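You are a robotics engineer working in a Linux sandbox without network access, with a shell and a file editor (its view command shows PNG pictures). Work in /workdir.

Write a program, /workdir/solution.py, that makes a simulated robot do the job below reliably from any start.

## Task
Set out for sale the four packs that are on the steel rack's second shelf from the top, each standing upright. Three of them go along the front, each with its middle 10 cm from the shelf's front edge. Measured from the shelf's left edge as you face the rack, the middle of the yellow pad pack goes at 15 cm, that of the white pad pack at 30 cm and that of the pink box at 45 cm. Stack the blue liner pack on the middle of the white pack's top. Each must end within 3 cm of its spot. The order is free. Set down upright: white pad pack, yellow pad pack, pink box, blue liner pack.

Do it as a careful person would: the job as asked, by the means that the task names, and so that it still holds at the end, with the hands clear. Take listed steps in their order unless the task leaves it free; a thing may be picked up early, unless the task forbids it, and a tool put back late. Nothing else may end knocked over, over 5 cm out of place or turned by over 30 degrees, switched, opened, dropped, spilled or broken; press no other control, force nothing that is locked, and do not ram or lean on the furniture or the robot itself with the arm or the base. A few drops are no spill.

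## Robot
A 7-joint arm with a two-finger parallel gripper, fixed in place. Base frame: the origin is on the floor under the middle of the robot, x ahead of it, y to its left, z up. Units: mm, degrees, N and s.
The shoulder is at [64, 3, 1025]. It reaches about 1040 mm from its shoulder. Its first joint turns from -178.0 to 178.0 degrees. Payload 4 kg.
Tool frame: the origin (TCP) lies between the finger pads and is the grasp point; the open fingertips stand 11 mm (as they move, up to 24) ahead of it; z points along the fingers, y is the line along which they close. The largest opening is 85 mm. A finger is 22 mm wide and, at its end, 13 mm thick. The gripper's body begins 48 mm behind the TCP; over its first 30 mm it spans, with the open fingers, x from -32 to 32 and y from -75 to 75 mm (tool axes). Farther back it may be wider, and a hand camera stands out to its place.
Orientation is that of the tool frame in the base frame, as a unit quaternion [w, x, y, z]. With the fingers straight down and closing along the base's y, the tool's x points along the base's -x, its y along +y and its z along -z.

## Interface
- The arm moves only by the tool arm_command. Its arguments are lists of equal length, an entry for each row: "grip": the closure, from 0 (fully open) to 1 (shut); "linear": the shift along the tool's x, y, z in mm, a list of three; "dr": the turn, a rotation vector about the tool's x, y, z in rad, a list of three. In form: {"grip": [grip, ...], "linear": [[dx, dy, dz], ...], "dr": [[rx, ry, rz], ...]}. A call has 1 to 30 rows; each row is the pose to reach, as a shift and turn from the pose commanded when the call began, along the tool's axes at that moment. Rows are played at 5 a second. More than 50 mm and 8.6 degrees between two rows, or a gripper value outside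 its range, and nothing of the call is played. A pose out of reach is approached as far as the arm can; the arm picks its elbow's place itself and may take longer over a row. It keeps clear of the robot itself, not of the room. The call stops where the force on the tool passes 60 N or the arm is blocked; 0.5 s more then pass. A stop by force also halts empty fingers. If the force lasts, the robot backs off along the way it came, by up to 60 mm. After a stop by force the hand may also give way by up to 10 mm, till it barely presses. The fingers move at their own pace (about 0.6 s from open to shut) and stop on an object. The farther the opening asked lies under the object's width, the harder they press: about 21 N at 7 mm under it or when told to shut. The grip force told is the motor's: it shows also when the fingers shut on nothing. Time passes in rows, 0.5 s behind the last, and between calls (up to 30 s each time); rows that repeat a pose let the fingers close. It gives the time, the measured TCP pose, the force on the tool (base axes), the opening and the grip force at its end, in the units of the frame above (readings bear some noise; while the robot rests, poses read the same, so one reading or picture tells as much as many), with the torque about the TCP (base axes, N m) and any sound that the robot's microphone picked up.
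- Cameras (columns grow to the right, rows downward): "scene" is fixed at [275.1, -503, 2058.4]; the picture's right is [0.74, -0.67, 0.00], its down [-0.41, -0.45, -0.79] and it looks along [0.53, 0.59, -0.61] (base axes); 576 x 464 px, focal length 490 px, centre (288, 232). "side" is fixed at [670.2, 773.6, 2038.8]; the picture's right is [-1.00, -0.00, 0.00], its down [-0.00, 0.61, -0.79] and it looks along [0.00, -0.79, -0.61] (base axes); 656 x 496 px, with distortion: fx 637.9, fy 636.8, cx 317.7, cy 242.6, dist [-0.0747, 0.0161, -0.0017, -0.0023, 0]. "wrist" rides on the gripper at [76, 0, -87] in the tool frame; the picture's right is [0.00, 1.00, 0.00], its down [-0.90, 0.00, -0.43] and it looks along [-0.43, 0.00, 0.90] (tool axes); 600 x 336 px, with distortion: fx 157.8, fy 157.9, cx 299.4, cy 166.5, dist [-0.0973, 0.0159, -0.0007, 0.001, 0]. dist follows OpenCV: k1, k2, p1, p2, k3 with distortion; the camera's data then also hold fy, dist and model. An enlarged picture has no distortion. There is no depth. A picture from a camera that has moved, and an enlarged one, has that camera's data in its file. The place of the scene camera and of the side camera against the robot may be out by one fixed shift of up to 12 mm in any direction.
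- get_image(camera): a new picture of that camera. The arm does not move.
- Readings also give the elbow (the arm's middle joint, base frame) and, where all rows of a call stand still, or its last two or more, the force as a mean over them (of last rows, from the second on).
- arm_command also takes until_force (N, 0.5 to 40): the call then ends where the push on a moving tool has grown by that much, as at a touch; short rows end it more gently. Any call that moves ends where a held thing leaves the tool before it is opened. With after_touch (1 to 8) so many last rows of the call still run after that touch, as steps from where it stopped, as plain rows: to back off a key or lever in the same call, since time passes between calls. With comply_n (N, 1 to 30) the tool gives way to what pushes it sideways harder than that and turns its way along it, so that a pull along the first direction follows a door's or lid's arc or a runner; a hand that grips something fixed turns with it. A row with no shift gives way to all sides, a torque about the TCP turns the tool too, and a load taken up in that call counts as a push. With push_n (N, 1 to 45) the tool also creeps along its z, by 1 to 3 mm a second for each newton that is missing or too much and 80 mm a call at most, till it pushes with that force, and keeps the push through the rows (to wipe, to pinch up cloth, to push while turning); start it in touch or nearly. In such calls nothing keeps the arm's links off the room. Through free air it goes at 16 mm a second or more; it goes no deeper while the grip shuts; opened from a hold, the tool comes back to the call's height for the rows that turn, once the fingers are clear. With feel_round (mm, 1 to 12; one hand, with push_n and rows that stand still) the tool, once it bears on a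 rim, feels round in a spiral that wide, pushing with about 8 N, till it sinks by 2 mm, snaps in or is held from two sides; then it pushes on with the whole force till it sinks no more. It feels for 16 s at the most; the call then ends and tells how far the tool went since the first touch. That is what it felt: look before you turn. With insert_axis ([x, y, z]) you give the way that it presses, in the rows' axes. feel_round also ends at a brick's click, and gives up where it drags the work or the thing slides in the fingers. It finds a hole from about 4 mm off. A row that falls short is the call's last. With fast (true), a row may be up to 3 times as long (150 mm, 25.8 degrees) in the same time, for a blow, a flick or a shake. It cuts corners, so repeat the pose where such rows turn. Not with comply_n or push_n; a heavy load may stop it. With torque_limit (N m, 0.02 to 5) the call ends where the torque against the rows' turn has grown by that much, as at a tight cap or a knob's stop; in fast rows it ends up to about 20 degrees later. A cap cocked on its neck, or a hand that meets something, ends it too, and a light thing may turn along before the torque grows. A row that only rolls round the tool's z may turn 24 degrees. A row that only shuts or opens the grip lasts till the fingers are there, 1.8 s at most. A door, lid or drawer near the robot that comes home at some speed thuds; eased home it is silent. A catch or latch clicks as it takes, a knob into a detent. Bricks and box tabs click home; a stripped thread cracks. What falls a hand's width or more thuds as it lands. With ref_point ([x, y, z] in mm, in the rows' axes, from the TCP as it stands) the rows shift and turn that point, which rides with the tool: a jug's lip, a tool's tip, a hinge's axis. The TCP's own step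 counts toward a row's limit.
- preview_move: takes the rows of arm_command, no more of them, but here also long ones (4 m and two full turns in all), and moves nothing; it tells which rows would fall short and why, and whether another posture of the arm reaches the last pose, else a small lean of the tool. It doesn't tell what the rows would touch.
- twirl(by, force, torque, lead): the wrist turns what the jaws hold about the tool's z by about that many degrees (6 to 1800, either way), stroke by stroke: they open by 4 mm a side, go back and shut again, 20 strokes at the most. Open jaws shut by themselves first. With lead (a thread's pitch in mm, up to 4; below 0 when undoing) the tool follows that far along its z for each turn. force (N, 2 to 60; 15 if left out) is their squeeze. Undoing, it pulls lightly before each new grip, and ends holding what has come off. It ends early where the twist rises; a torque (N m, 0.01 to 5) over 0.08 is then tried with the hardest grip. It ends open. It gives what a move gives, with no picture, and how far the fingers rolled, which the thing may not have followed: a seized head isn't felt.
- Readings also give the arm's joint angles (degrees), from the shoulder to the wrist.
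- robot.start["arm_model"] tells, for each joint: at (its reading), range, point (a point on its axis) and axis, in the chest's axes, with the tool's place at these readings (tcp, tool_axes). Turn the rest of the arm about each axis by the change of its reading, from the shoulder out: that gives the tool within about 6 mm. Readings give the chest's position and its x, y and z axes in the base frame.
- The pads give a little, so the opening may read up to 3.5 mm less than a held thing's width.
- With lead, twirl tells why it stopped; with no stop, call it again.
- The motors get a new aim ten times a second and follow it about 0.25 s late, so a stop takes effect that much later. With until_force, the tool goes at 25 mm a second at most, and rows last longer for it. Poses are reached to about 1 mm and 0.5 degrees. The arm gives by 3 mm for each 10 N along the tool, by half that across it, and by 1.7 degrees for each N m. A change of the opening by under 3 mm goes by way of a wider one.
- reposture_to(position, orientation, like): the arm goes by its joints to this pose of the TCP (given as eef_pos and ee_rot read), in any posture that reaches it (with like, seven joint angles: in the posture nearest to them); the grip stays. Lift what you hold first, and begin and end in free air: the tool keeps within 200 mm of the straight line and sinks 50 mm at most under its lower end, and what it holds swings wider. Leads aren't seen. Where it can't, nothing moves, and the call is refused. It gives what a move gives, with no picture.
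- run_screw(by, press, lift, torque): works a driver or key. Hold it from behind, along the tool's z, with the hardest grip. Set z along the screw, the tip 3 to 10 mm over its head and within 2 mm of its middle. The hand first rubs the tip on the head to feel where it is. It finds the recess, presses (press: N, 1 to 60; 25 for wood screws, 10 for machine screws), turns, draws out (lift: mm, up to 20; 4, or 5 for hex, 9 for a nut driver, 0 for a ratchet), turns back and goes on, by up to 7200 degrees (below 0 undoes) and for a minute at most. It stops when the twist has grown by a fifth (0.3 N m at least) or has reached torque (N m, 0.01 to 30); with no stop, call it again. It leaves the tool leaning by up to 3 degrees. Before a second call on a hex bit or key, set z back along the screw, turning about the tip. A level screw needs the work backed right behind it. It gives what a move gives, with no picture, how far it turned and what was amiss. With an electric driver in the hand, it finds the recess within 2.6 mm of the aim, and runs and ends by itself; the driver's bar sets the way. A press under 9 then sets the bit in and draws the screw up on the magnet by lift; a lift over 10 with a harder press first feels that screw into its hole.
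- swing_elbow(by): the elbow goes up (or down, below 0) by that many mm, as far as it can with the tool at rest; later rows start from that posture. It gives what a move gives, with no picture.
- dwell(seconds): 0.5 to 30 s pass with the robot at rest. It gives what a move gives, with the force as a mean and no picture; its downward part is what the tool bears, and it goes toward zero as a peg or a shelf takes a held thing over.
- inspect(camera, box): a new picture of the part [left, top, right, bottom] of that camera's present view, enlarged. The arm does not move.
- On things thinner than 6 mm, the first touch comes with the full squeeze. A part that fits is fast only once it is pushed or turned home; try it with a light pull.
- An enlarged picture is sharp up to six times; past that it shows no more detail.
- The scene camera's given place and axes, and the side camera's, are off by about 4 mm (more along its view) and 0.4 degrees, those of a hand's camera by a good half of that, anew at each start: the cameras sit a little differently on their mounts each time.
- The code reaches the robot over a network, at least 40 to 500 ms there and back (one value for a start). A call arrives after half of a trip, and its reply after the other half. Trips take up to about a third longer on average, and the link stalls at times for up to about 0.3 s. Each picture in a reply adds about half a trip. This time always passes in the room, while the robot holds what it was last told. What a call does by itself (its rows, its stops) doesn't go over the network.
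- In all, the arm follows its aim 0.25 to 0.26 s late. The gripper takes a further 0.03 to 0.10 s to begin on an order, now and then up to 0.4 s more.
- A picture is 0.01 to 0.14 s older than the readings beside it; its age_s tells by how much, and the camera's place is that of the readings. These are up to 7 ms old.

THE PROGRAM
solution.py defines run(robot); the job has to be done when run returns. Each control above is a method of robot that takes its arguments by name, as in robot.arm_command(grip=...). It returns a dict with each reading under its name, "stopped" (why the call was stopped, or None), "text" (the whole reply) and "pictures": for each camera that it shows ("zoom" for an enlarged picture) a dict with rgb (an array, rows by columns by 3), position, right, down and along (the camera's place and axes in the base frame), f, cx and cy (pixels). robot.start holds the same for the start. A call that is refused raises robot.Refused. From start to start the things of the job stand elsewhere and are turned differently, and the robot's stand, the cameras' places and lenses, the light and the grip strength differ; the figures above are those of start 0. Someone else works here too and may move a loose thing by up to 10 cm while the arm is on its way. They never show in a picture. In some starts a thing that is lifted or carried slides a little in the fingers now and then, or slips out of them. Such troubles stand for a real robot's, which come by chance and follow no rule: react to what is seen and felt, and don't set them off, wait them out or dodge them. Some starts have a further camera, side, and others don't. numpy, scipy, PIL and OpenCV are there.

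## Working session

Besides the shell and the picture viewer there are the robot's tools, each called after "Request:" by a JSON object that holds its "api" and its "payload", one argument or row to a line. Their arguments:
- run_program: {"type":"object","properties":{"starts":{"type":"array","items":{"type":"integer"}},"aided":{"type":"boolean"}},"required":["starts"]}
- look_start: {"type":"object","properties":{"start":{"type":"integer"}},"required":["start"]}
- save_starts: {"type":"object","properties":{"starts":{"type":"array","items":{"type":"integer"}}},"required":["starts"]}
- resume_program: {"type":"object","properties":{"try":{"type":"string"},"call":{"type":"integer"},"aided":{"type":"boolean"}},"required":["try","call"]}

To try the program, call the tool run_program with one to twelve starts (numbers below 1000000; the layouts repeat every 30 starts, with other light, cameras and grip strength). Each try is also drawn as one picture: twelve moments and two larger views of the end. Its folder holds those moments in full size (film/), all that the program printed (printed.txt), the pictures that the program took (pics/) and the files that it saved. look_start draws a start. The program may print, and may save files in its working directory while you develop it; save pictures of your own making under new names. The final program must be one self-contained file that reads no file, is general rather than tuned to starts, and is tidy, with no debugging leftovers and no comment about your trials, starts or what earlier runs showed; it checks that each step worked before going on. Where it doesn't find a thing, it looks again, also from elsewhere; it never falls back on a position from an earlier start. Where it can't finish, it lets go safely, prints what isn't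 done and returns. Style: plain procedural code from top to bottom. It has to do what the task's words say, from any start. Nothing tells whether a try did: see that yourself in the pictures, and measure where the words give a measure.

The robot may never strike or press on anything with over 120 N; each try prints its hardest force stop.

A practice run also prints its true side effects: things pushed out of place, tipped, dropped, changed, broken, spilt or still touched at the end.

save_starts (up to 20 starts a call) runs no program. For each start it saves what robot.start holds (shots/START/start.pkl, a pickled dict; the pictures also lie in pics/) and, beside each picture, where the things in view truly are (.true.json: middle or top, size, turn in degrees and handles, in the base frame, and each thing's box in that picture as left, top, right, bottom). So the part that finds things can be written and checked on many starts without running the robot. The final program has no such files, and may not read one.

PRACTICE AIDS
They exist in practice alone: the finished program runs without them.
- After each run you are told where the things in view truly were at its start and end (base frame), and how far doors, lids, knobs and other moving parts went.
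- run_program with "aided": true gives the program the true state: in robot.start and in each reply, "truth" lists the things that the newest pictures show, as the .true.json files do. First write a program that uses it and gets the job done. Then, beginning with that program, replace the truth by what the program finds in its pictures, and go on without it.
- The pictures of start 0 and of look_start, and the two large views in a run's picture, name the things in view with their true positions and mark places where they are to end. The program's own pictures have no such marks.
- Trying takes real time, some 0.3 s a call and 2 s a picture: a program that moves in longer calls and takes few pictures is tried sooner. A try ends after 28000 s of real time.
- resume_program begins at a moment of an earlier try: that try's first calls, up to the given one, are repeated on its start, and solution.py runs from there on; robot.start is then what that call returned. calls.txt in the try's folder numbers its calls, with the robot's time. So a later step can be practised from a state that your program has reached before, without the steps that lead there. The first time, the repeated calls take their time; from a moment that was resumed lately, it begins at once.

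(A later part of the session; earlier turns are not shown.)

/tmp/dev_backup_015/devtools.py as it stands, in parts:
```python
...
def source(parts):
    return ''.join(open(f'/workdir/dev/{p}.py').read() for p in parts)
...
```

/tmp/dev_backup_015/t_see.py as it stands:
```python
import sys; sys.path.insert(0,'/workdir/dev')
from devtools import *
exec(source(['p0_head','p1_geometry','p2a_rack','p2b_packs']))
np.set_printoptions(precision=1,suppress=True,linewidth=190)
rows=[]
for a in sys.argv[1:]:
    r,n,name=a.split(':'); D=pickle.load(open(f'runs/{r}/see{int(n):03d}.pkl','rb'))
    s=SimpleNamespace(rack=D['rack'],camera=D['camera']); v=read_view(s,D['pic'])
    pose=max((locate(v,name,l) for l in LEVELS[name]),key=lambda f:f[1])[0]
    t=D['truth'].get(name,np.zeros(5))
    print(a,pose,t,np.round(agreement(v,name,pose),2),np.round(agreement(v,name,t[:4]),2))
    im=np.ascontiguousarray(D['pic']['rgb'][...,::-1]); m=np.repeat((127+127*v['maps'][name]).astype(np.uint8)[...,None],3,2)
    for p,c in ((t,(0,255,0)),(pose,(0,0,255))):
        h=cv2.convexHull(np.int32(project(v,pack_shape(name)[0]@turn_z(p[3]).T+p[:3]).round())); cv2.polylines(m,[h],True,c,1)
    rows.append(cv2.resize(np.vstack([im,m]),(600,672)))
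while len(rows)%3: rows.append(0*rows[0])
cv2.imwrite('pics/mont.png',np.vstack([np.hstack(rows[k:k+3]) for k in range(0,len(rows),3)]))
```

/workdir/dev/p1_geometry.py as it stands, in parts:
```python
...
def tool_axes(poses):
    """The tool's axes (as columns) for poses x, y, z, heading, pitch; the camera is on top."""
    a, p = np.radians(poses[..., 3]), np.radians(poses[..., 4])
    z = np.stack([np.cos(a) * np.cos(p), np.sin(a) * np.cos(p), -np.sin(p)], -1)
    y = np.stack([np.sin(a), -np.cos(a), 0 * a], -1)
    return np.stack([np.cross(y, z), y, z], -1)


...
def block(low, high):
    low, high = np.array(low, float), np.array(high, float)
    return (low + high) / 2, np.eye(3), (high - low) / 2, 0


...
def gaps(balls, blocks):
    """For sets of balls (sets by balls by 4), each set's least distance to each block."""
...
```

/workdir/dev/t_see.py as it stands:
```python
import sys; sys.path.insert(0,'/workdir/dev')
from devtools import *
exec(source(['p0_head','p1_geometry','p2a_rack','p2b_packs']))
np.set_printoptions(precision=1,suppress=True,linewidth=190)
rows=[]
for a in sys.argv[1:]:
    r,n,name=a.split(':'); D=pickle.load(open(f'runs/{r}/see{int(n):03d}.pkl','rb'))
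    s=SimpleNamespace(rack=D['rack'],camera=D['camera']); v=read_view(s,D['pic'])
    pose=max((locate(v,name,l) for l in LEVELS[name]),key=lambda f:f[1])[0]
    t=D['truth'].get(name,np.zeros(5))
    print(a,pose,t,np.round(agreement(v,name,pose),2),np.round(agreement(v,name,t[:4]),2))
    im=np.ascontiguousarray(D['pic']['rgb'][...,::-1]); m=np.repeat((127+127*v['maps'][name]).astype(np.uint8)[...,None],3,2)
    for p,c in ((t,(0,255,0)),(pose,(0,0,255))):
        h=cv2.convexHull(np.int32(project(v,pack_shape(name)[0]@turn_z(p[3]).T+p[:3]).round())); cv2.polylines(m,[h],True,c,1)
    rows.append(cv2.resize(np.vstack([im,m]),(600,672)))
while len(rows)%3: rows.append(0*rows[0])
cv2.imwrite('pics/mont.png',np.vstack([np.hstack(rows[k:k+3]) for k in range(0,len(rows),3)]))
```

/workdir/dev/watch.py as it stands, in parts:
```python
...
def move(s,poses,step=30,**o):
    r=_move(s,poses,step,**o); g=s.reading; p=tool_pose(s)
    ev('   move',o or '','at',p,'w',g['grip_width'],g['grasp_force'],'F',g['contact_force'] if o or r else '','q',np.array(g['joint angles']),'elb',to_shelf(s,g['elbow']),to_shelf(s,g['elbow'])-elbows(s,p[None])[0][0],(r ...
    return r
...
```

```bash
cd /workdir; python dev/t_see.py 035_start22:17:white 035_start22:29:white 035_start26:43:white 035_start26:44:white 035_start26:46:white 035_start26:49:white; grep -n 'see#' runs/035_start26/events.txt | tail -22 | cut -c1-220; grep -n 'see#' runs/035_start23/events.txt | cut -c1-200
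```

```text
035_start22:17:white [ 150.7 -819.5    0.    80.5] [ 288.  -296.8   -1.    -3.3   -1. ] [1.  0.8] [0. 0.]
035_start22:29:white [ 142.2 -827.1    0.    84.2] [ 288.  -296.8   -1.    -3.3   -1. ] [1.  0.8] [0. 0.]
035_start26:43:white [  88.3 -263.6    0.    43.5] [  99.  -296.    -1.     0.6   -1. ] [1.  0.8] [1.  0.5]
035_start26:44:white [  83.9 -267.2    0.    36.5] [  99.  -296.    -1.     0.6   -1. ] [1.  0.7] [1.  0.6]
035_start26:46:white [  86.3 -262.3    0.    46.4] [  99.  -296.    -1.     0.6   -1. ] [1.  0.7] [1.  0.5]
035_start26:49:white [  84.2 -327.3    0.   -41. ] [  99.  -296.    -1.     0.6   -1. ] [0.9 0.7] [1.  0.5]
95: see#28 t=295 white at [  -7. -419.   84.    1.   22.] doubt ['white'] [white now [  99. -417.   -1.    3.   -1.]] w[ 2. -4.  2.] y[-0. -2. -3.]k p[-1. -1. -1.]k b[-2. -1.  1.]k
101: see#29 t=307 white at [ -99. -421.  176.   -0.   22.] doubt [] w[ 4. -1.  2.] y[-0. -2. -3.]k p[-1. -1. -1.]k b[-2. -1.  1.]k
103: see#30 t=312 yellow at [  63. -238.  174.    0.   22.] doubt [] w[ 4. -1.  2.]k y[ 1. -2. -3.] p[-1. -1. -1.]k b[-2. -1.  1.]k
105: see#31 t=317 yellow at [ 200. -235.   76.   -1.    8.] doubt [] w[ 4. -1.  2.]k y[ 0. -2. -3.] p[-1. -1. -1.]k b[-2. -1.  1.]k
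115: see#32 t=341 yellow at [   7. -149.   73.    0.    8.] doubt ['blue'] w[ 4. -1.  2.]k [yellow now [ 104. -145.   -1.    3.   -1.]] y[ 1. -1.  1.] p[-1. -1. -1.]k b[-2. -1.  1.]k
117: see#33 t=348 blue at [  52. -553.  174.  -10.   15.] doubt [] w[ 4. -1.  2.]k y[ 1. -1.  1.]k p[-1. -1. -1.]k b[-1. -1.  1.]
123: see#34 t=361 white at [ -98. -419.  175.    0.   22.] doubt [] w[ 3. -1.  2.] y[ 1. -1.  1.]k p[-1. -1. -1.]k b[-1. -1.  1.]k
125: see#35 t=365 white at [  -4. -428.   85.    5.   22.] doubt [] w[ 2. -2.  4.] y[ 1. -1.  1.]k p[-1. -1. -1.]k b[-1. -1.  1.]k
135: see#36 t=388 white at [  -7. -300.   81.    0.   22.] doubt [] [white now [  99. -296.   -1.    1.   -1.]] w[ 1.  0. -3.] y[ 1. -1.  1.]k p[-1. -1. -1.]k b[-1. -1.  1.]k
137: see#37 t=394 blue at [  52. -555.  174.  -10.   15.] doubt [] w[ 1.  0. -3.]k y[ 1. -1.  1.]k p[-1. -1. -1.]k b[-1. -1.  1.]
139: see#38 t=398 blue at [ 176. -535.   70.  -34.    8.] doubt [] w[ 1.  0. -3.]k y[ 1. -1.  1.]k p[-1. -1. -1.]k b[-2. -2. -0.]
149: see#39 t=426 blue at [  12. -301.  157.   -0.    8.] doubt [] w[ 1.  0. -3.]k y[ 1. -1.  1.]k p[-1. -1. -1.]k [blue now [ 105. -303.   91.   -3.   -1.]] b[-1. -1. -0.]
151: see#40 t=431 pink at [ -87. -602.  234.  -20.   15.] doubt [] w[ 1.  0. -3.]k y[ 1. -1.  1.]k p[ 0. -2.  0.] b[-1. -1. -0.]k
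153: see#41 t=435 pink at [  20. -663.   79.    3.   15.] doubt [] w[ 1.  0. -3.]k y[ 1. -1.  1.]k p[-1. -1. -0.] b[-1. -1. -0.]k
163: see#42 t=458 pink at [  17. -450.   78.    0.   15.] doubt [] w[ 1.  0. -3.]k y[ 1. -1.  1.]k [pink now [ 104. -448.   -1.    1.   -1.]] p[-1. -2. -0.] b[-1. -1. -0.]k
165: see#43 t=464 white at [-100. -295.  234.    0.   22.] doubt ['blue', 'pink', 'white', 'yellow'] w[-11.  32.  43.] y[ 2. -1. -1.] p[-0. -2.  0.] b[-13.   1.  -1.]
167: see#44 t=468 yellow at [ -94. -145.  210.   -0.   22.] doubt ['blue', 'pink', 'white'] w[-15.  29.  36.] y[ 1. -1. -1.] p[-1. -1. -1.] b[-2.  0. -3.]
172: see#45 t=480 pink at [ -97. -448.  235.    0.   15.] doubt ['blue', 'white'] w[-19. -51. -65.] y[ 1. -1. -1.]k p[-0. -1. -0.] b[-0.  1.  2.]
174: see#46 t=483 blue at [ -95. -302.  236.   -0.   22.] doubt ['white'] w[-13.  34.  46.] y[ 1. -1. -1.]k p[-0. -1. -0.]k b[-13.   1.  -0.]
176: see#47 t=487 white at [-111. -292.  236.   10.   22.] doubt ['white'] w[-14. -34. -45.] y[ 1. -1. -1.]k p[-0. -1. -0.]k b[-13.   1.  -0.]k
178: see#48 t=492 None at [-109. -129.  210.    0.   22.] doubt ['white'] w[-1. 14. 13.] y[ 1. -1. -1.]k p[-0. -1. -0.]k b[-13.   1.  -0.]k
180: see#49 t=497 white at [ -91. -341.  236.   20.   15.] doubt [] w[-15. -31. -42.] y[ 1. -1. -1.]k p[-0. -1. -0.]k b[-13.   1.  -0.]k
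6: see#5 t=20 None at [ -96. -225.  175.  -10.   22.] doubt ['blue', 'pink', 'white', 'yellow'] w[ 6.  3. -0.] y[ 5. -0. -6.] p[ 2. -1. -2.] b[-1.  4.  6.]
8: see#6 t=26 white at [ -88. -203.  176.   -0.   22.] doubt ['blue', 'pink', 'yellow'] w[ 5.  3. -1.] y[ 1.  3. -7.] p[1. 0. 0.] b[ 4. -0.  3.]
10: see#7 t=31 yellow at [ -88. -334.  175.  -40.   22.] doubt ['blue', 'pink'] w[ 5.  3. -1.]k y[ 2.  4. -3.] p[-0.  3.  0.] b[2. 2. 5.]
12: see#8 t=35 pink at [ -50. -474.  174.  -50.   15.] doubt ['blue'] w[ 5.  3. -1.]k y[ 2.  4. -3.]k p[-2.  6. -1.] b[-4.  6.  4.]
14: see#9 t=39 blue at [  95. -390.  176.  -40.   15.] doubt [] w[ 5.  3. -1.]k y[ 2.  4. -3.]k p[-2.  6. -1.]k b[-1.  3.  2.]
19: see#10 t=61 white at [ -87. -204.  175.   -0.   22.] doubt [] w[ 5.  3. -2.] y[ 2.  4. -3.]k p[-2.  6. -1.]k b[-1.  3.  2.]k
21: see#11 t=65 white at [   3. -200.   76.   -1.   15.] doubt [] w[ 4.  3. -3.] y[ 2.  4. -3.]k p[-2.  6. -1.]k b[-1.  3.  2.]k
31: see#12 t=89 white at [ 181. -298.   73.    0.   15.] doubt [] [white now [ 287. -297.   -1.    4.   -1.]] w[ 3. -0.  2.] y[ 2.  4. -3.]k p[-2.  6. -1.]k b[-1.  3.  2.]k
33: see#13 t=95 yellow at [ -83. -334.  175.  -40.   22.] doubt [] w[ 3. -0.  2.]k y[ 1.  4. -4.] p[-2.  6. -1.]k b[-1.  3.  2.]k
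35: see#14 t=100 yellow at [ -17. -437.   75.   -4.    8.] doubt [] w[ 3. -0.  2.]k y[-1.  4.  0.] p[-2.  6. -1.]k b[-1.  3.  2.]k
39: see#15 t=134 yellow at [ -86. -333.  174.  -40.   22.] doubt [] w[ 3. -0.  2.]k y[ 1.  4. -2.] p[-2.  6. -1.]k b[-1.  3.  2.]k
41: see#16 t=139 yellow at [ -67. -421.   62.  -20.   30.] doubt [] w[ 3. -0.  2.]k y[-0.  5. -1.] p[-2.  6. -1.]k b[-1.  3.  2.]k
48: see#17 t=157 yellow at [ -61. -354.  176.  -30.   22.] doubt [] w[ 3. -0.  2.]k [yellow now [ 117. -441.   -1.  -28.   -1.]] y[ 0.  4. -1.] p[-2.  6. -1.]k b[-1.  3.  2.]k
50: see#18 t=162 pink at [ -48. -473.  176.  -50.   15.] doubt [] w[ 3. -0.  2.]k y[ 0.  4. -1.]k p[-2.  5. -1.] b[-1.  3.  2.]k
52: see#19 t=168 pink at [ -40. -569.   62.  -40.   16.] doubt [] w[ 3. -0.  2.]k y[ 0.  4. -1.]k p[-2.  5.  0.] b[-1.  3.  2.]k
59: see#20 t=187 pink at [  -8. -474.  177.  -50.   15.] doubt [] w[ 3. -0.  2.]k y[ 0.  4. -1.]k [pink now [ 134. -600.   -1.  -32.   -1.]] p[-3.  4. -1.] b[-1.  3.  2.]k
61: see#21 t=191 yellow at [ -59. -353.  177.  -30.   22.] doubt [] w[ 3. -0.  2.]k y[-0.  4. -1.] p[-3.  4. -1.]k b[-1.  3.  2.]k
63: see#22 t=196 yellow at [  36. -391.   92.  -29.   22.] doubt [] w[ 3. -0.  2.]k y[-1.  4. -2.] p[-3.  4. -1.]k b[-1.  3.  2.]k
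73: see#23 t=221 yellow at [   7. -151.   92.    0.   22.] doubt [] w[ 3. -0.  2.]k [yellow now [ 101. -151.   -1.    3.   -1.]] y[-0.  3. -1.] p[-3.  4. -1.]k b[-1.  3.  2.]k
75: see#24 t=226 yellow at [ -97. -149.  174.    0.   22.] doubt [] w[ 3. -0.  2.]k y[ 1.  4. -1.] p[-3.  4. -1.]k b[-1.  3.  2.]k
77: see#25 t=231 yellow at [  10. -153.   92.    3.   22.] doubt [] w[ 3. -0.  2.]k y[ 0.  3. -1.] p[-3.  4. -1.]k b[-1.  3.  2.]k
87: see#26 t=253 yellow at [ 199. -120.   90.   -0.   22.] doubt [] w[ 3. -0.  2.]k [yellow now [ 290. -121.   -1.    3.   -1.]] y[ 0.  2. -1.] p[-3.  4. -1.]k b[-1.  3.  2.]k
89: see#27 t=259 blue at [  99. -393.  176.  -40.   15.] doubt [] w[ 3. -0.  2.]k y[ 0.  2. -1.]k p[-3.  4. -1.]k b[-2.  4.  3.]
91: see#28 t=264 blue at [ 176. -384.   62.  -30.   16.] doubt ['white'] w[ 3. -0.  2.]k y[ 0.  2. -1.]k p[-3.  4. -1.]k b[-1.  1.  3.]
94: see#29 t=269 white at [ 102. -239.  175.  -20.   22.] doubt [] w[ 4.  3. -5.] y[ 0.  2. -1.]k p[-3.  4. -1.]k b[-1.  1.  3.]k
97: see#30 t=291 blue at [  98. -395.  174.  -40.   15.] doubt [] w[ 4.  3. -5.]k y[ 0.  2. -1.]k p[-3.  4. -1.]k b[-2.  2.  2.]
99: see#31 t=296 blue at [ 176. -385.   62.  -30.   16.] doubt ['white'] w[ 4.  3. -5.]k y[ 0.  2. -1.]k p[-3.  4. -1.]k b[-1.  2.  2.]
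102: see#32 t=300 white at [ 104. -235.  175.  -20.   22.] doubt [] w[ 4.  3. -6.] y[ 0.  2. -1.]k p[-3.  4. -1.]k b[-1.  2.  2.]k
105: see#33 t=319 blue at [  99. -393.  176.  -40.   15.] doubt [] w[ 4.  3. -6.]k y[ 0.  2. -1.]k p[-3.  4. -1.]k b[-1.  3.  2.]
107: see#34 t=324 blue at [ 176. -384.   61.  -30.   16.] doubt [] w[ 4.  3. -6.]k y[ 0.  2. -1.]k p[-3.  4. -1.]k b[-1.  2.  3.]
114: see#35 t=344 blue at [  96. -459.  174.  -30.    8.] doubt [] w[ 4.  3. -6.]k y[ 0.  2. -1.]k p[-3.  4. -1.]k [blue now [ 269. -550.   -1.  -41.   -1.]] b[-3.  3.  1.]
116: see#36 t=348 blue at [  91. -462.  174.  -30.    8.] doubt [] w[ 4.  3. -6.]k y[ 0.  2. -1.]k p[-3.  4. -1.]k b[-3.  3.  1.]
118: see#37 t=352 blue at [ 186. -477.   70.  -40.    8.] doubt [] w[ 4.  3. -6.]k y[ 0.  2. -1.]k p[-3.  4. -1.]k b[-3.  4.  1.]
128: see#38 t=378 blue at [   6. -196.   67.  -25.    8.] doubt [] w[ 4.  3. -6.]k y[ 0.  2. -1.]k p[-3.  4. -1.]k [blue now [ 102. -245.   -1.  -26.   -1.]] b[-1.  5.  0.]
132: see#39 t=386 blue at [ -96. -210.  174.  -10.   22.] doubt [] w[ 4.  3. -6.]k y[ 0.  2. -1.]k p[-3.  4. -1.]k b[-1.  4.  1.]
134: see#40 t=391 blue at [  22. -205.   77.  -25.   22.] doubt [] w[ 4.  3. -6.]k y[ 0.  2. -1.]k p[-3.  4. -1.]k b[-2.  5. -0.]
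144: see#41 t=415 blue at [  12. -120.   75.    0.   22.] doubt [] w[ 4.  3. -6.]k y[ 0.  2. -1.]k p[-3.  4. -1.]k [blue now [ 105. -121.   -1.    1.   -1.]] b[-1.  4.  0.]
146: see#42 t=421 pink at [  -6. -466.  174.  -50.   15.] doubt [] w[ 4.  3. -6.]k y[ 0.  2. -1.]k p[-2.  4. -1.] b[-1.  4.  0.]k
148: see#43 t=425 pink at [  72. -539.   71.  -43.    8.] doubt [] w[ 4.  3. -6.]k y[ 0.  2. -1.]k p[-3.  5. -1.] b[-1.  4.  0.]k
158: see#44 t=448 pink at [  24. -421.   70.  -20.    8.] doubt [] w[ 4.  3. -6.]k y[ 0.  2. -1.]k [pink now [ 108. -450.   -1.  -10.   -1.]] p[-2.  3. -0.] b[-1.  4.  0.]k
160: see#45 t=453 white at [ 101. -237.  175.  -20.   22.] doubt [] w[ 4.  3. -6.] y[ 0.  2. -1.]k p[-2.  3. -0.]k b[-1.  4.  0.]k
162: see#46 t=458 white at [ 182. -292.   75.   -2.   15.] doubt [] w[ 3. -0.  2.] y[ 0.  2. -1.]k p[-2.  3. -0.]k b[-1.  4.  0.]k
164: see#47 t=462 white at [ 181. -308.   77.    6.   15.] doubt [] w[2. 0. 2.] y[ 0.  2. -1.]k p[-2.  3. -0.]k b[-1.  4.  0.]k
174: see#48 t=486 white at [  -9. -301.   75.    0.   15.] doubt [] [white now [  99. -300.   -1.   -2.   -1.]] w[2. 1. 2.] y[ 0.  2. -1.]k p[-2.  3. -0.]k b[-1.  4.  0.]k
178: see#49 t=494 blue at [ -96. -117.  175.    0.   22.] doubt [] w[2. 1. 2.]k y[ 0.  2. -1.]k p[-2.  3. -0.]k b[-0.  4.  0.]
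180: see#50 t=498 blue at [  16. -120.   71.    1.    8.] doubt [] w[2. 1. 2.]k y[ 0.  2. -1.]k p[-2.  3. -0.]k b[-1.  3.  1.]
190: see#51 t=524 blue at [  11. -300.  162.    0.    8.] doubt [] w[2. 1. 2.]k y[ 0.  2. -1.]k p[-2.  3. -0.]k [blue now [ 102. -304.   90.   -3.   -1.]] b[-9.  5. -0.]
192: see#52 t=530 yellow at [  89. -120.  236.   -0.   15.] doubt [] w[2. 1. 2.]k y[-0.  2.  1.] p[-2.  3. -0.]k b[-9.  5. -0.]k
194: see#53 t=536 yellow at [ 198. -124.   92.    4.   22.] doubt [] w[2. 1. 2.]k y[-0.  2. -2.] p[-2.  3. -0.]k b[-9.  5. -0.]k
204: see#54 t=560 yellow at [   8. -150.   92.   -0.   22.] doubt [] w[2. 1. 2.]k [yellow now [ 102. -149.   -1.    5.   -1.]] y[ 1.  3. -1.] p[-2.  3. -0.]k b[-9.  5. -0.]k
206: see#55 t=565 white at [ -87. -242.  233.  -20.   15.] doubt ['blue', 'pink', 'yellow'] w[ 3.  3. -4.] y[-1.  3. -0.] p[ 1.  2. -0.] b[-10.   6.  -5.]
211: see#56 t=575 yellow at [ -99. -146.  235.    0.    8.] doubt ['blue', 'pink'] w[ 3.  3. -4.]k y[ 2.  3. -1.] p[ 2. -0. -1.] b[-3.  5. -3.]
213: see#57 t=580 pink at [ -51. -340.  236.  -40.   15.] doubt ['blue'] w[ 3.  3. -4.]k y[ 2.  3. -1.]k p[-1.  3. -1.] b[-5.  4.  2.]
215: see#58 t=585 blue at [ -92. -242.  237.  -21.   15.] doubt [] w[ 3.  3. -4.]k y[ 2.  3. -1.]k p[-1.  3. -1.]k b[-3.  4. -2.]
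```

View /workdir/pics/mont.png

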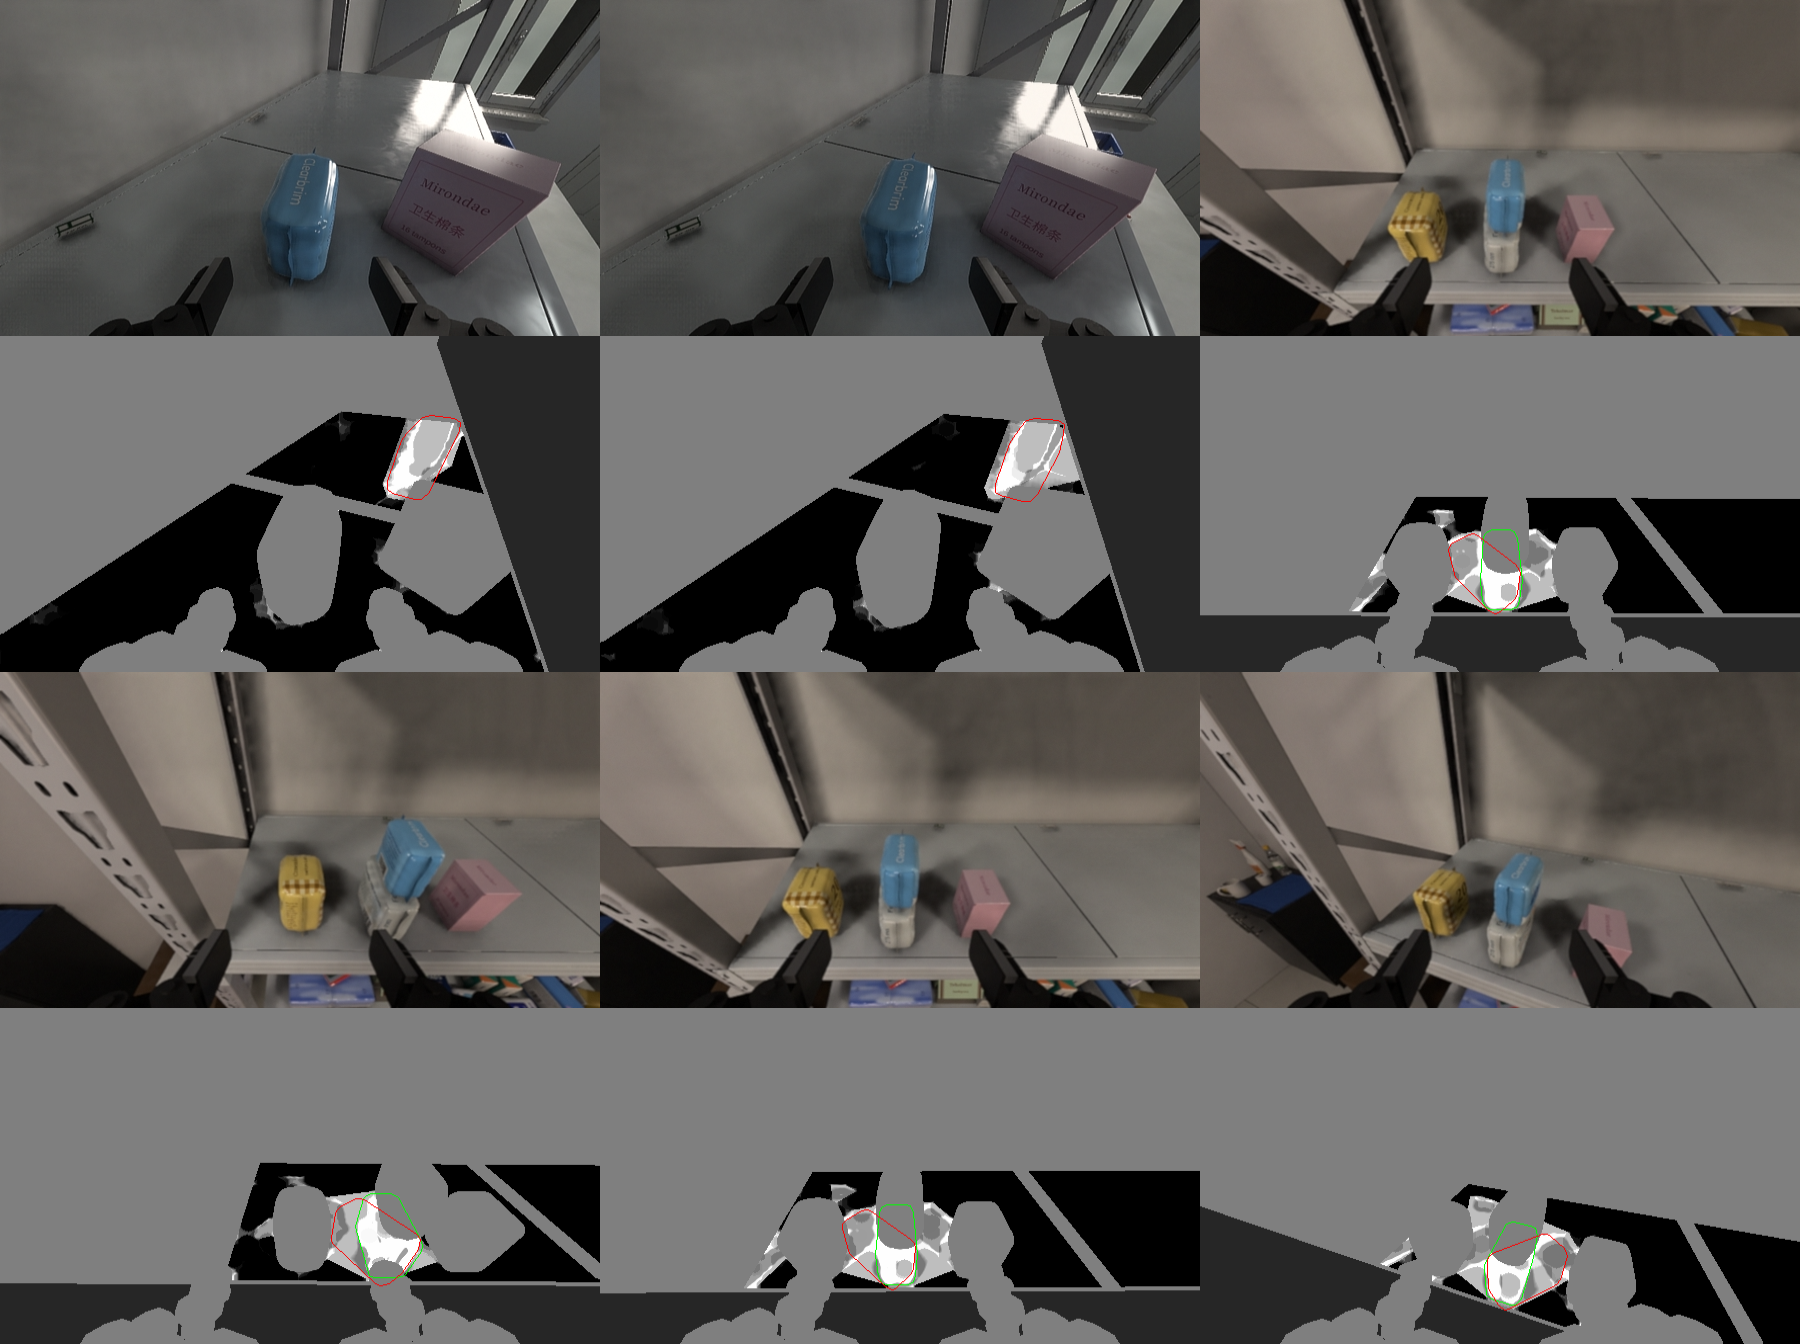

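```bash
cd /workdir; python dev/t_see.py 035_start23:28:white 035_start23:31:white 035_start26:32:blue 035_start26:46:blue 035_start23:51:blue 035_start23:55:blue
cat > dev/t_fore.py <<'E'
import sys,re,glob; sys.path.insert(0,'/workdir/dev')
from devtools import *
exec(source(['p0_head','p1_geometry']))
np.set_printoptions(precision=0,suppress=True,linewidth=190)
rows=[]
for f in sorted(glob.glob(f'/workdir/runs/{sys.argv[1]}/events.txt')):
    for l in open(f):
        m=re.match(r'\s+move.* at \[(.*?)\] w .* elb \[(.*?)\] \[(.*?)\](.*)',l)
        if not m: continue
        p,e,d=[np.array(m.group(i).split(),float) for i in (1,2,3)]
        w=p[:3]-305*tool_axes(p)[:,2]
        B=[block((0,-WIDTH,-1400),(DEPTH,0,0)),block((-3,0,-1400),(POST,POST,1000))]
        def g(e):
            c=e+np.linspace(0,1,30)[:,None]*(w-e); return gaps(np.c_[c,0*c[:,0]][None],B)[0]
        rows.append((g(e).min(),f.split('/')[-2],p,e,d,g(e),g(e-d),m.group(4)[:50]))
rows.sort(key=lambda r:r[0])
print(len(rows))
for r in rows[:40]: print(*r[1:])
E
python dev/t_fore.py '0*'
```

```text
035_start23:28:white [ 290.9 -292.7    0.     9.4] [ 287.2 -296.6   -1.     3.9   -1. ] [0.1 0.6] [0.1 0.6]
035_start23:31:white [ 289.  -293.3    0.    10.2] [ 287.2 -296.6   -1.     3.9   -1. ] [0.1 0.6] [0.1 0.6]
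035_start26:32:blue [ 379.2 -841.8    0.     7.2] [ 250.  -582.    -1.   -34.4   -1. ] [0.3 0.2] [-0.1  0.6]
035_start26:46:blue [  92.1 -302.    92.    -2.8] [ 105.  -303.    91.    -2.6   -1. ] [0.9 1. ] [1. 1.]
035_start23:51:blue [  93.6 -299.    92.    -3.3] [ 102.4 -304.1   90.    -2.8   -1. ] [0.9 1. ] [0.9 1. ]
035_start23:55:blue [  92.9 -298.    92.    -7.3] [ 102.4 -304.1   90.    -2.8   -1. ] [0.9 1. ] [0.9 1. ]
341
035_start22 [ 195. -453.   86.  -61.   22.] [-105.  -64.  -31.] [116. 157. -82.] [ 68. 115.] [149. 206.]  stopped in row 13: the arm was blocked (forearm o
035_start22 [ 208. -452.   78.  -65.   22.] [-119.  -73.  -18.] [ 70. 140. -58.] [ 72. 122.] [126. 198.]    
035_start23 [ 243. -525.   60.  -40.    8.] [-199. -132.  -25.] [-23. -30. -11.] [ 82. 231.] [ 81. 198.]    
035_start22 [ 241. -513.   48.  -66.   22.] [-152. -282.   16.] [  5. -39.  -7.] [ 85. 261.] [ 90. 249.]    
035_start26 [ 236. -577.   59.  -34.    8.] [-307. -394.  -14.] [  1. -22.  -5.] [100. 408.] [100. 406.]    
035_start22 [ 214. -450.   77.  -66.   22.] [-158. -248.   23.] [ 12. -39.  -9.] [106. 198.] [114. 194.]    
035_start26 [ 271. -240.   63.    0.    8.] [-324. -328.    7.] [ 10. -43.  -7.] [110. 242.] [110. 242.]  stopped in row 10: the force on the tool changed 
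035_start26 [ 274. -237.   64.   -1.    8.] [-331. -236.    6.] [-2. 44. -5.] [110. 233.] [110. 233.]    
035_start22 [ 211. -451.   73.  -66.   22.] [-172. -131.   26.] [ 12.  81. -12.] [111. 166.] [120. 195.]    
035_start22 [ 213. -451.   78.  -65.   22.] [-167. -253.   29.] [ 12. -41.  -7.] [113. 200.] [120. 197.]    
035_start23 [ 267. -119.   62.    0.   22.] [-286.   -8.   50.] [-32. -62. -12.] [166. 115.] [166. 104.]  stopped in row 6: the force on the tool changed b
035_start26 [ 271. -240.   69.    0.    8.] [-317. -327.    3.] [ 14. -43. -10.] [115. 242.] [116. 242.]    
035_start23 [ 267. -120.   67.   -0.   22.] [-285.  -11.   49.] [-33. -65. -12.] [170. 116.] [169. 104.]    
035_start23 [ 267. -121.   77.    0.   22.] [-277.  -10.   46.] [-30. -60. -13.] [175. 116.] [174. 105.]    
035_start27 [ 218. -522.   61.   25.    8.] [-295. -475.   -1.] [13. 22.  6.] [118. 558.] [118. 583.]    
035_start23 [ 187. -476.   70.  -40.    8.] [-274.  -76.   23.] [-31. -29.  -9.] [121. 237.] [121. 214.]    
035_start23 [ 186. -477.   70.  -40.    8.] [-270.  -81.   21.] [-25. -34. -11.] [121. 239.] [121. 215.]    
035_start23 [ 267. -120.   65.    2.   22.] [-277.   -4.   53.] [-26. -52.  -7.] [168. 123.] [167. 111.]    
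035_start26 [ 271. -240.   81.    0.    8.] [-316. -325.    4.] [ 10. -42.  -6.] [126. 242.] [126. 242.]    
035_start23 [ 253. -300.   57.    6.   15.] [-238. -163.  -45.] [-33. -60. -40.] [127. 276.] [129. 224.]    
035_start23 [ 210. -495.   49.  -30.   16.] [-229. -150.  -31.] [-29. -34. -16.] [129. 268.] [127. 228.]    
035_start26 [ 176. -535.   70.  -34.    8.] [-383. -337.   37.] [-2. 18.  4.] [135. 373.] [135. 373.]    
035_start26 [ 175. -535.   70.  -34.    8.] [-381. -331.   38.] [-0. 22.  5.] [135. 373.] [135. 373.]    
035_start23 [ 252. -298.   55.    0.   15.] [-269. -125.   -9.] [-41. -57. -29.] [136. 261.] [136. 218.]  stopped in row 11: the force on the tool changed 
035_start23 [ 126. -591.   59.  -44.    8.] [-268. -148.  -26.] [-28. -23. -15.] [136. 301.] [136. 268.]    
035_start23 [ 253. -299.   61.    0.   15.] [-261. -128.  -11.] [-37. -57. -28.] [139. 260.] [139. 217.]    
035_start23 [ 199. -120.   90.   -0.   22.] [-323.   25.   59.] [-23. -41.  -7.] [218. 145.] [217. 144.]    
035_start23 [ 253. -298.   73.    0.   15.] [-252. -124.   -8.] [-35. -49. -22.] [146. 254.] [145. 215.]    
035_start23 [ 183. -473.   54.  -30.   16.] [-273. -125.   -9.] [-37. -39. -20.] [153. 279.] [153. 241.]    
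035_start23 [ 196. -122.   92.    2.   22.] [-307.   45.   64.] [ -9. -14.  -1.] [220. 155.] [220. 154.]    
035_start26 [ 197. -239.   73.    0.    8.] [-402. -334.   45.] [ 10. -41.  -4.] [156. 260.] [156. 260.]    
035_start26 [ 200. -235.   76.   -1.    8.] [-410. -234.   46.] [-3. 51. -1.] [156. 250.] [156. 250.]    
035_start26 [ 199. -236.   77.   -1.    8.] [-411. -236.   44.] [-3. 50. -3.] [158. 251.] [158. 251.]    
035_start26 [ 107. -595.   60.  -49.   15.] [-381. -394.   29.] [  4. -38.  -6.] [164. 382.] [164. 382.]    
035_start23 [ 198. -124.   92.    4.   22.] [-309.   26.   59.] [-17. -24.  -4.] [219. 164.] [218. 160.]    
035_start23 [ 176. -384.   61.  -30.   16.] [-312.  -52.   35.] [-35. -45. -15.] [165. 233.] [165. 212.]    
035_start23 [ 176. -384.   62.  -30.   16.] [-304.  -40.   38.] [-28. -32. -11.] [166. 228.] [166. 212.]    
035_start23 [ 176. -385.   62.  -30.   16.] [-308.  -50.   37.] [-33. -40. -12.] [166. 232.] [166. 212.]    
035_start27 [ 256. -299.   54.    1.   22.] [-321. -292.   52.] [-1. 29.  1.] [166. 305.] [166. 305.]    
035_start27 [ 152. -553.   72.   25.    8.] [-340. -475.   16.] [21. 30. 12.] [167. 582.] [167. 619.]    
```

View /workdir/pics/mont.png

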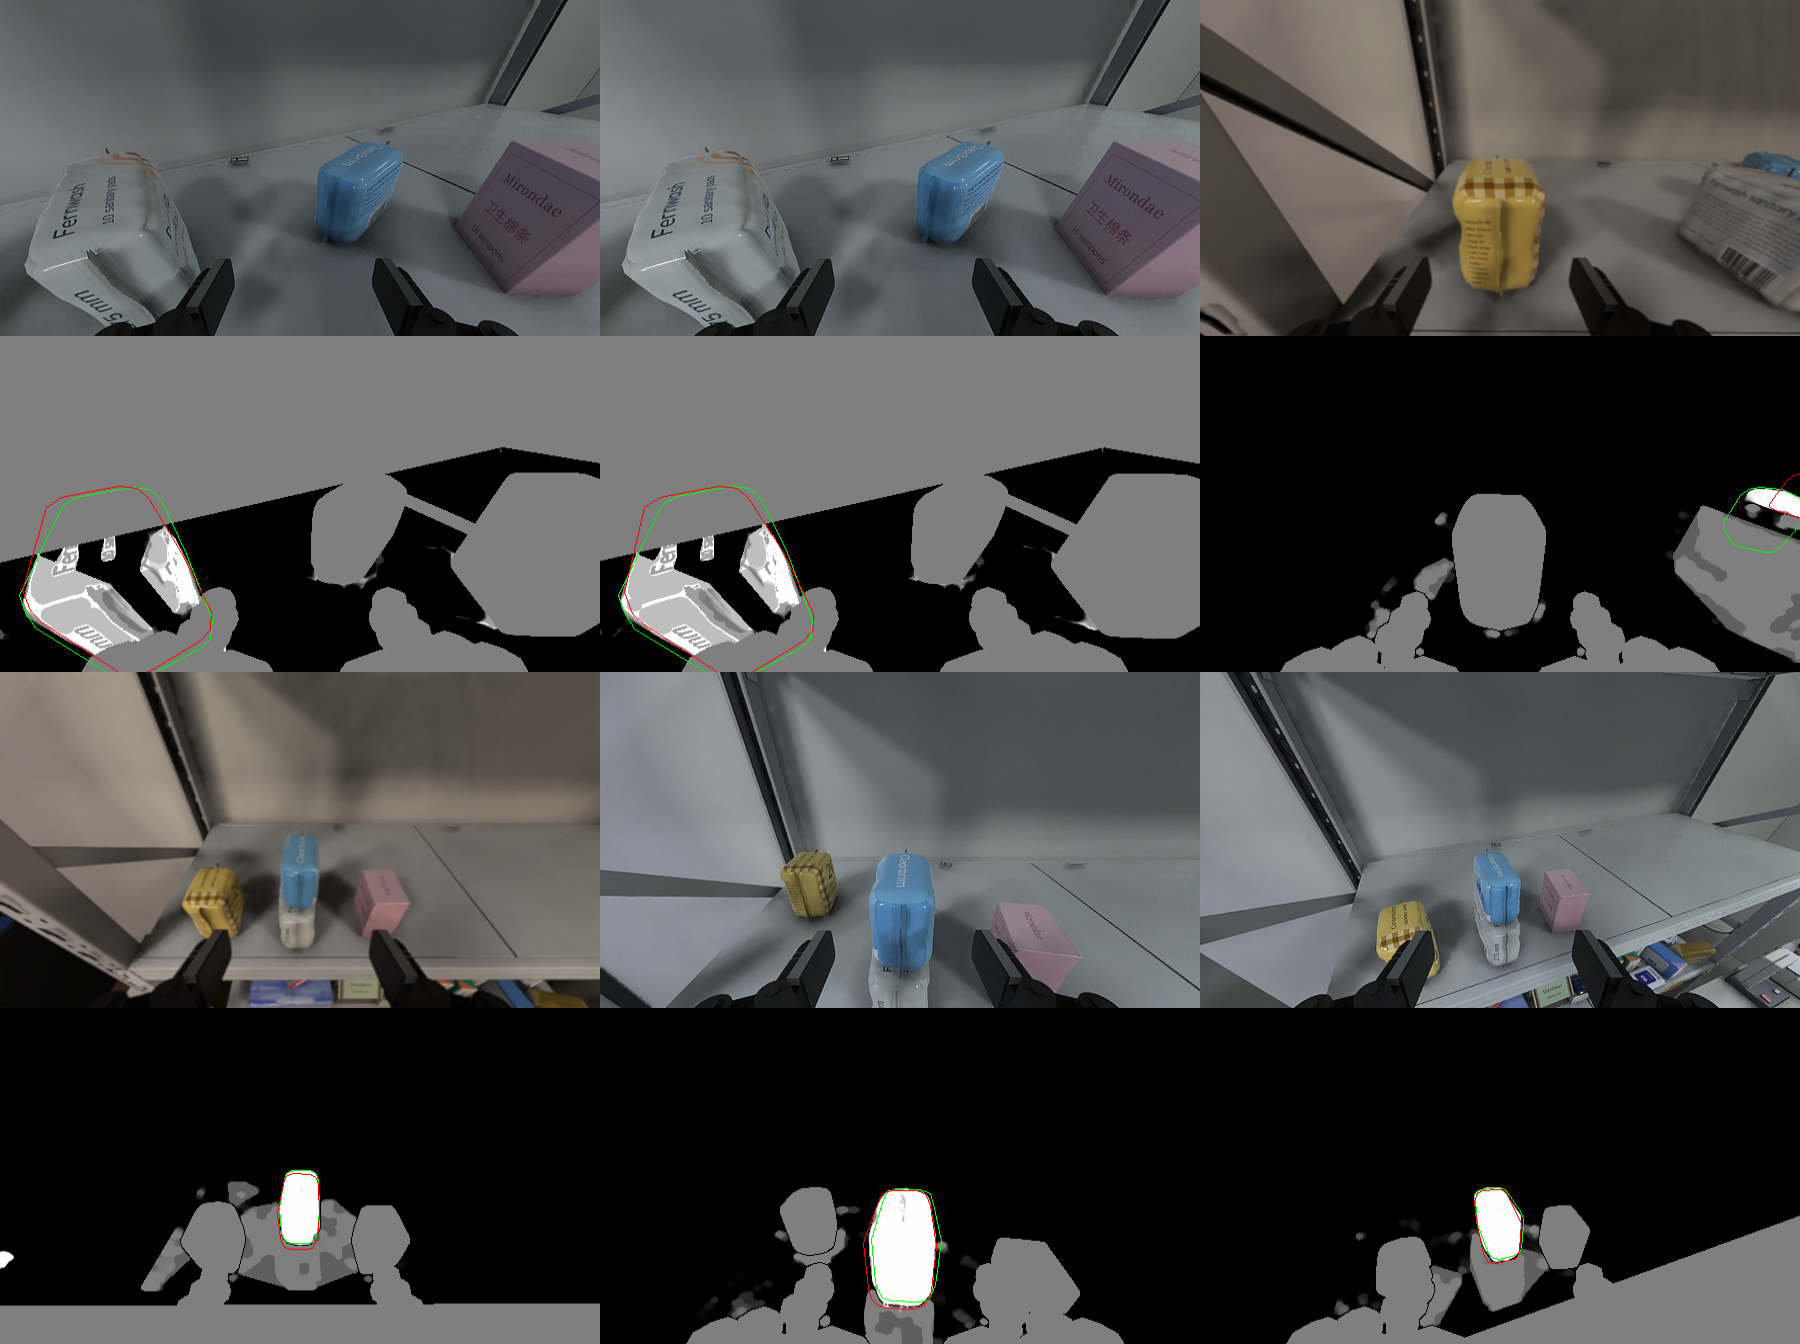

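```bash
cd /workdir; grep -h -B2 -A2 'False' runs/035_start*/events.txt | cut -c1-220 | head -40; echo; grep -c UNFOLD runs/035_start*/events.txt; for r in 22 27; do echo $r; cat runs/016_start$r/printed.txt | tail -5; tail -32 runs/016_start$r/calls.txt | cut -c1-200; done
```

```text
   reposture [-49. -10. -14.  33. -34.  91.  11.] -> [-58.  13.  -6.  35. -34.  93.   3.] True [ -14. -585.   69.   -5.   40.] t 305.8
   reposture [-55.  13.  -1.  34. -36.  94.   4.] -> [-37.   2.  -1.  34. -24.  92.  12.] True [ -25. -442.  146.   -7.   35.] t 307.6
   reposture [-41.   2.  -6.  34. -22.  92.  11.] -> [  3. -10.   2.  33.   1.  88.  -0.] False [ -25. -442.  146.   -7.   35.] t 307.6
   reposture [-41.   2.  -6.  34. -22.  92.  11.] -> [-19.  -4.  -2.  33. -10.  90.   5.] True [ -49. -353.  188.   -5.   30.] t 310.0
   reposture [-19.  -4.  -2.  33. -10.  91.   5.] -> [  3. -10.   2.  33.   1.  88.  -0.] True [ -99. -298.  236.    0.   22.] t 311.7

runs/035_start22/events.txt:11
runs/035_start23/events.txt:5
runs/035_start26/events.txt:5
runs/035_start27/events.txt:9
22
Trying again, as the hand was stopped on its way: stopped in row 13: the arm was blocked (forearm on something outside); the commanded pose is now the measured one.
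Trying again, as the hand was stopped on its way: stopped in row 13: the arm was blocked (forearm on something outside); the commanded pose is now the measured one.
Stopping, as the arm found no way to the front of the shelf.
Not on its spot: white, yellow, pink, blue
153 448.8 s arm_command
154 449.2 s inspect
155 452.4 s arm_command
156 456.6 s arm_command
157 458.4 s arm_command
158 464.0 s arm_command
159 466.4 s arm_command
160 470.1 s arm_command
161 472.0 s arm_command
162 474.7 s arm_command
163 475.2 s inspect
164 480.4 s arm_command
165 483.1 s reposture_to
166 485.9 s reposture_to
167 489.2 s reposture_to
168 489.6 s inspect
169 493.7 s arm_command
170 494.1 s inspect
171 496.7 s arm_command
172 500.8 s arm_command
173 502.6 s arm_command
174 506.3 s arm_command
175 508.8 s arm_command
176 511.1 s arm_command
177 512.6 s arm_command
178 515.3 s arm_command
179 515.8 s inspect
180 520.8 s arm_command
181 523.5 s reposture_to
182 529.9 s arm_command
183 533.0 s reposture_to
184 535.9 s reposture_to
27
Stopping, as the arm found no way to the front of the shelf.
Not on its spot: white, yellow, pink, blue
88 206.7 s reposture_to
89 208.6 s reposture_to
90 208.8 s inspect
91 212.3 s arm_command
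92 212.4 s inspect
93 215.0 s arm_command
94 218.7 s arm_command
95 220.1 s arm_command
96 226.7 s arm_command
97 228.9 s arm_command
98 232.2 s arm_command
99 233.6 s arm_command
100 236.0 s arm_command
101 236.0 s inspect
102 240.8 s arm_command
103 241.7 s reposture_to
104 241.8 s inspect
105 245.6 s arm_command
106 245.7 s inspect
107 247.9 s arm_command
108 251.7 s arm_command
109 252.9 s arm_command
110 258.1 s arm_command
111 260.1 s arm_command
112 261.8 s arm_command
113 263.0 s arm_command
114 265.4 s arm_command
115 265.5 s inspect
116 269.9 s arm_command
117 271.6 s reposture_to
118 273.4 s reposture_to
119 277.4 s arm_command
```

```bash
cd /workdir; grep -l False runs/035_start*/events.txt; grep -h -B22 -A4 'False' runs/035_start*/events.txt | cut -c1-230; cat dev/x_state.py; tail -12 runs/035_start27/calls.txt
```

```text
runs/035_start27/events.txt
   move  at [  10. -297.  160.    0.    8.] w 85.4 0.0 F  q [-32. -19. -14.  78. -31.  42.  22.] elb [-557. -232.   46.] [  9. 106.  -2.]   
 see#28 t=267 blue at [  10. -297.  160.    0.    8.] doubt [] w[ 2.  2. -2.]k y[-0.  1. -1.]k p[-1.  1.  0.]k [blue now [ 102. -296.   92.    9.   -1.]] b[-2.  1.  1.]
   move  at [ -75. -635.  234.  -30.   15.] w 85.4 0.1 F  q [-44.   2.  19.  36. -34.  72.  20.] elb [-432. -315.   67.] [53. 78. 12.]   
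  UNFOLD to [ -74. -635.  235.  -30.   15.] [-54.   3.   8.  35. -33.  72.  20.] gaps [110. 112.] drift 95
   reposture [-44.   2.  19.  36. -34.  72.  20.] -> [-54.   3.   8.  35. -33.  72.  20.] True [ -74. -635.  235.  -30.   15.] t 274.4
 see#29 t=274 pink at [ -74. -635.  235.  -30.   15.] doubt [] w[ 2.  2. -2.]k y[-0.  1. -1.]k p[-2.  0.  1.] b[-2.  1.  1.]k
   move  at [  19. -722.   80.    0.   15.] w 85.4 0.0 F  q [-62.  23.  16.  43. -76.  82.  63.] elb [-364. -450.   33.] [89. 56. 20.]   
 see#30 t=278 pink at [  19. -722.   80.    0.   15.] doubt [] w[ 2.  2. -2.]k y[-0.  1. -1.]k p[-2.  1.  1.] b[-2.  1.  1.]k
CARRY pink [ 102. -720.    0.    0.] -> [ 100. -450.    0.    0.] cost 72 pick [  91. -720.   60.    0.   15.]
   move  at [  18. -721.   80.    0.   15.] w 85.4 0.1 F  q [-62.  23.  16.  44. -76.  82.  63.] elb [-369. -445.   37.] [85. 60. 24.]   
   move {'until_force': 6} at [  90. -721.   60.    0.   15.] w 85.4 0.0 F [0.5, -0.3, 0.9] q [-55.  27.  15.  41. -74.  75.  61.] elb [-335. -455.   20.] [69. 62. 15.]   
   grip 50 -> 52.1 7.5 F [-0.5, 0.9, 0.8] None 
   move  at [  89. -450.   75.    0.   15.] w 51.7 6.7 F  q [-30.  -3.   4.  77. -49.  46.  49.] elb [-465. -291.   68.] [35. 94. 13.]   
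   move {'until_force': 5} at [  88. -451.   64.    0.   15.] w 51.7 7.1 F [-0.3, 0.5, -0.3] q [-29.  -4.   4.  80. -50.  45.  51.] elb [-468. -289.   70.] [36. 97. 16.]   
   move {'until_force': 3} at [  87. -451.   60.    0.   15.] w 51.7 7.1 F [0.2, -0.5, 1.9] q [-29.  -4.   4.  81. -51.  44.  52.] elb [-467. -289.   69.] [39. 97. 14.] stopped in row 7: the force on the tool changed by as much as
   grip 85 -> 85.4 0.0 F [-1.3, 0.5, 0.0] None 
   move  at [  15. -451.   80.    0.   15.] w 85.4 0.1 F  q [-31. -11.  10.  83. -52.  53.  52.] elb [-511. -260.   60.] [ 54. 114.  18.]   
 see#31 t=298 pink at [  15. -451.   80.    0.   15.] doubt [] w[ 2.  2. -2.]k y[-0.  1. -1.]k [pink now [ 103. -453.   -1.    0.   -1.]] p[-1.  2.  0.] b[-2.  1.  1.]k
   move  at [ -97. -298.  236.   -0.   22.] w 85.4 0.1 F  q [-49. -10. -14.  33. -34.  91.  11.] elb [-497. -241.   61.] [12. 78. -2.]   
  UNFOLD to [ -98. -297.  235.    0.   22.] [  3. -10.   2.  33.   1.  88.  -0.] gaps [33. 77.] drift 79
   reposture [-49. -10. -14.  33. -34.  91.  11.] -> [-58.  13.  -6.  35. -34.  93.   3.] True [ -14. -585.   69.   -5.   40.] t 305.8
   reposture [-55.  13.  -1.  34. -36.  94.   4.] -> [-37.   2.  -1.  34. -24.  92.  12.] True [ -25. -442.  146.   -7.   35.] t 307.6
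   reposture [-41.   2.  -6.  34. -22.  92.  11.] -> [  3. -10.   2.  33.   1.  88.  -0.] False [ -25. -442.  146.   -7.   35.] t 307.6
   reposture [-41.   2.  -6.  34. -22.  92.  11.] -> [-19.  -4.  -2.  33. -10.  90.   5.] True [ -49. -353.  188.   -5.   30.] t 310.0
   reposture [-19.  -4.  -2.  33. -10.  91.   5.] -> [  3. -10.   2.  33.   1.  88.  -0.] True [ -99. -298.  236.    0.   22.] t 311.7
 see#32 t=312 white at [ -99. -298.  236.    0.   22.] doubt ['blue', 'pink', 'yellow'] w[ 3. -0.  3.] y[-0.  1.  1.] p[-0.  1.  1.] b[-2.  1. -1.]
   move  at [ -86. -207.  235.   20.   22.] w 85.4 0.0 F  q [ 10.  -7.   8.  32. -17.  88.   8.] elb [-488. -309.   68.] [-1. 11.  2.]   
import sys,pickle; sys.path.insert(0,'/workdir/dev')
from devtools import source
exec(source(['p0_head','p1_geometry','p2a_rack','p2b_packs','p3_motion','p4_plan','p5_run']))
np.set_printoptions(precision=0,suppress=True,linewidth=200)
def state(robot,f):
    D=pickle.load(open('/workdir/runs/'+f,'rb')); st=robot.start
    return SimpleNamespace(robot=robot,reading=st,arm=D['arm'],rack=D['rack'],packs=D['packs'],random=np.random.default_rng(0),aim=(np.array(st['eef_pos']),measured_axes(st)),grip=0)
def show(s,tag):
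    g=s.reading; p=tool_pose(s); e=to_shelf(s,g['elbow'])
    print(tag,g['clock'],'at',p,'q',np.array(g['joint angles']),'elb',e,e-elbows(s,p[None])[0][0],g['stopped'] or '')
128 305.8 s reposture_to
129 307.6 s reposture_to
130 310.0 s reposture_to
131 311.7 s reposture_to
132 311.8 s inspect
133 315.6 s arm_command
134 315.7 s inspect
135 320.2 s arm_command
136 320.2 s inspect
137 324.0 s arm_command
138 324.1 s inspect
139 327.4 s arm_command
```

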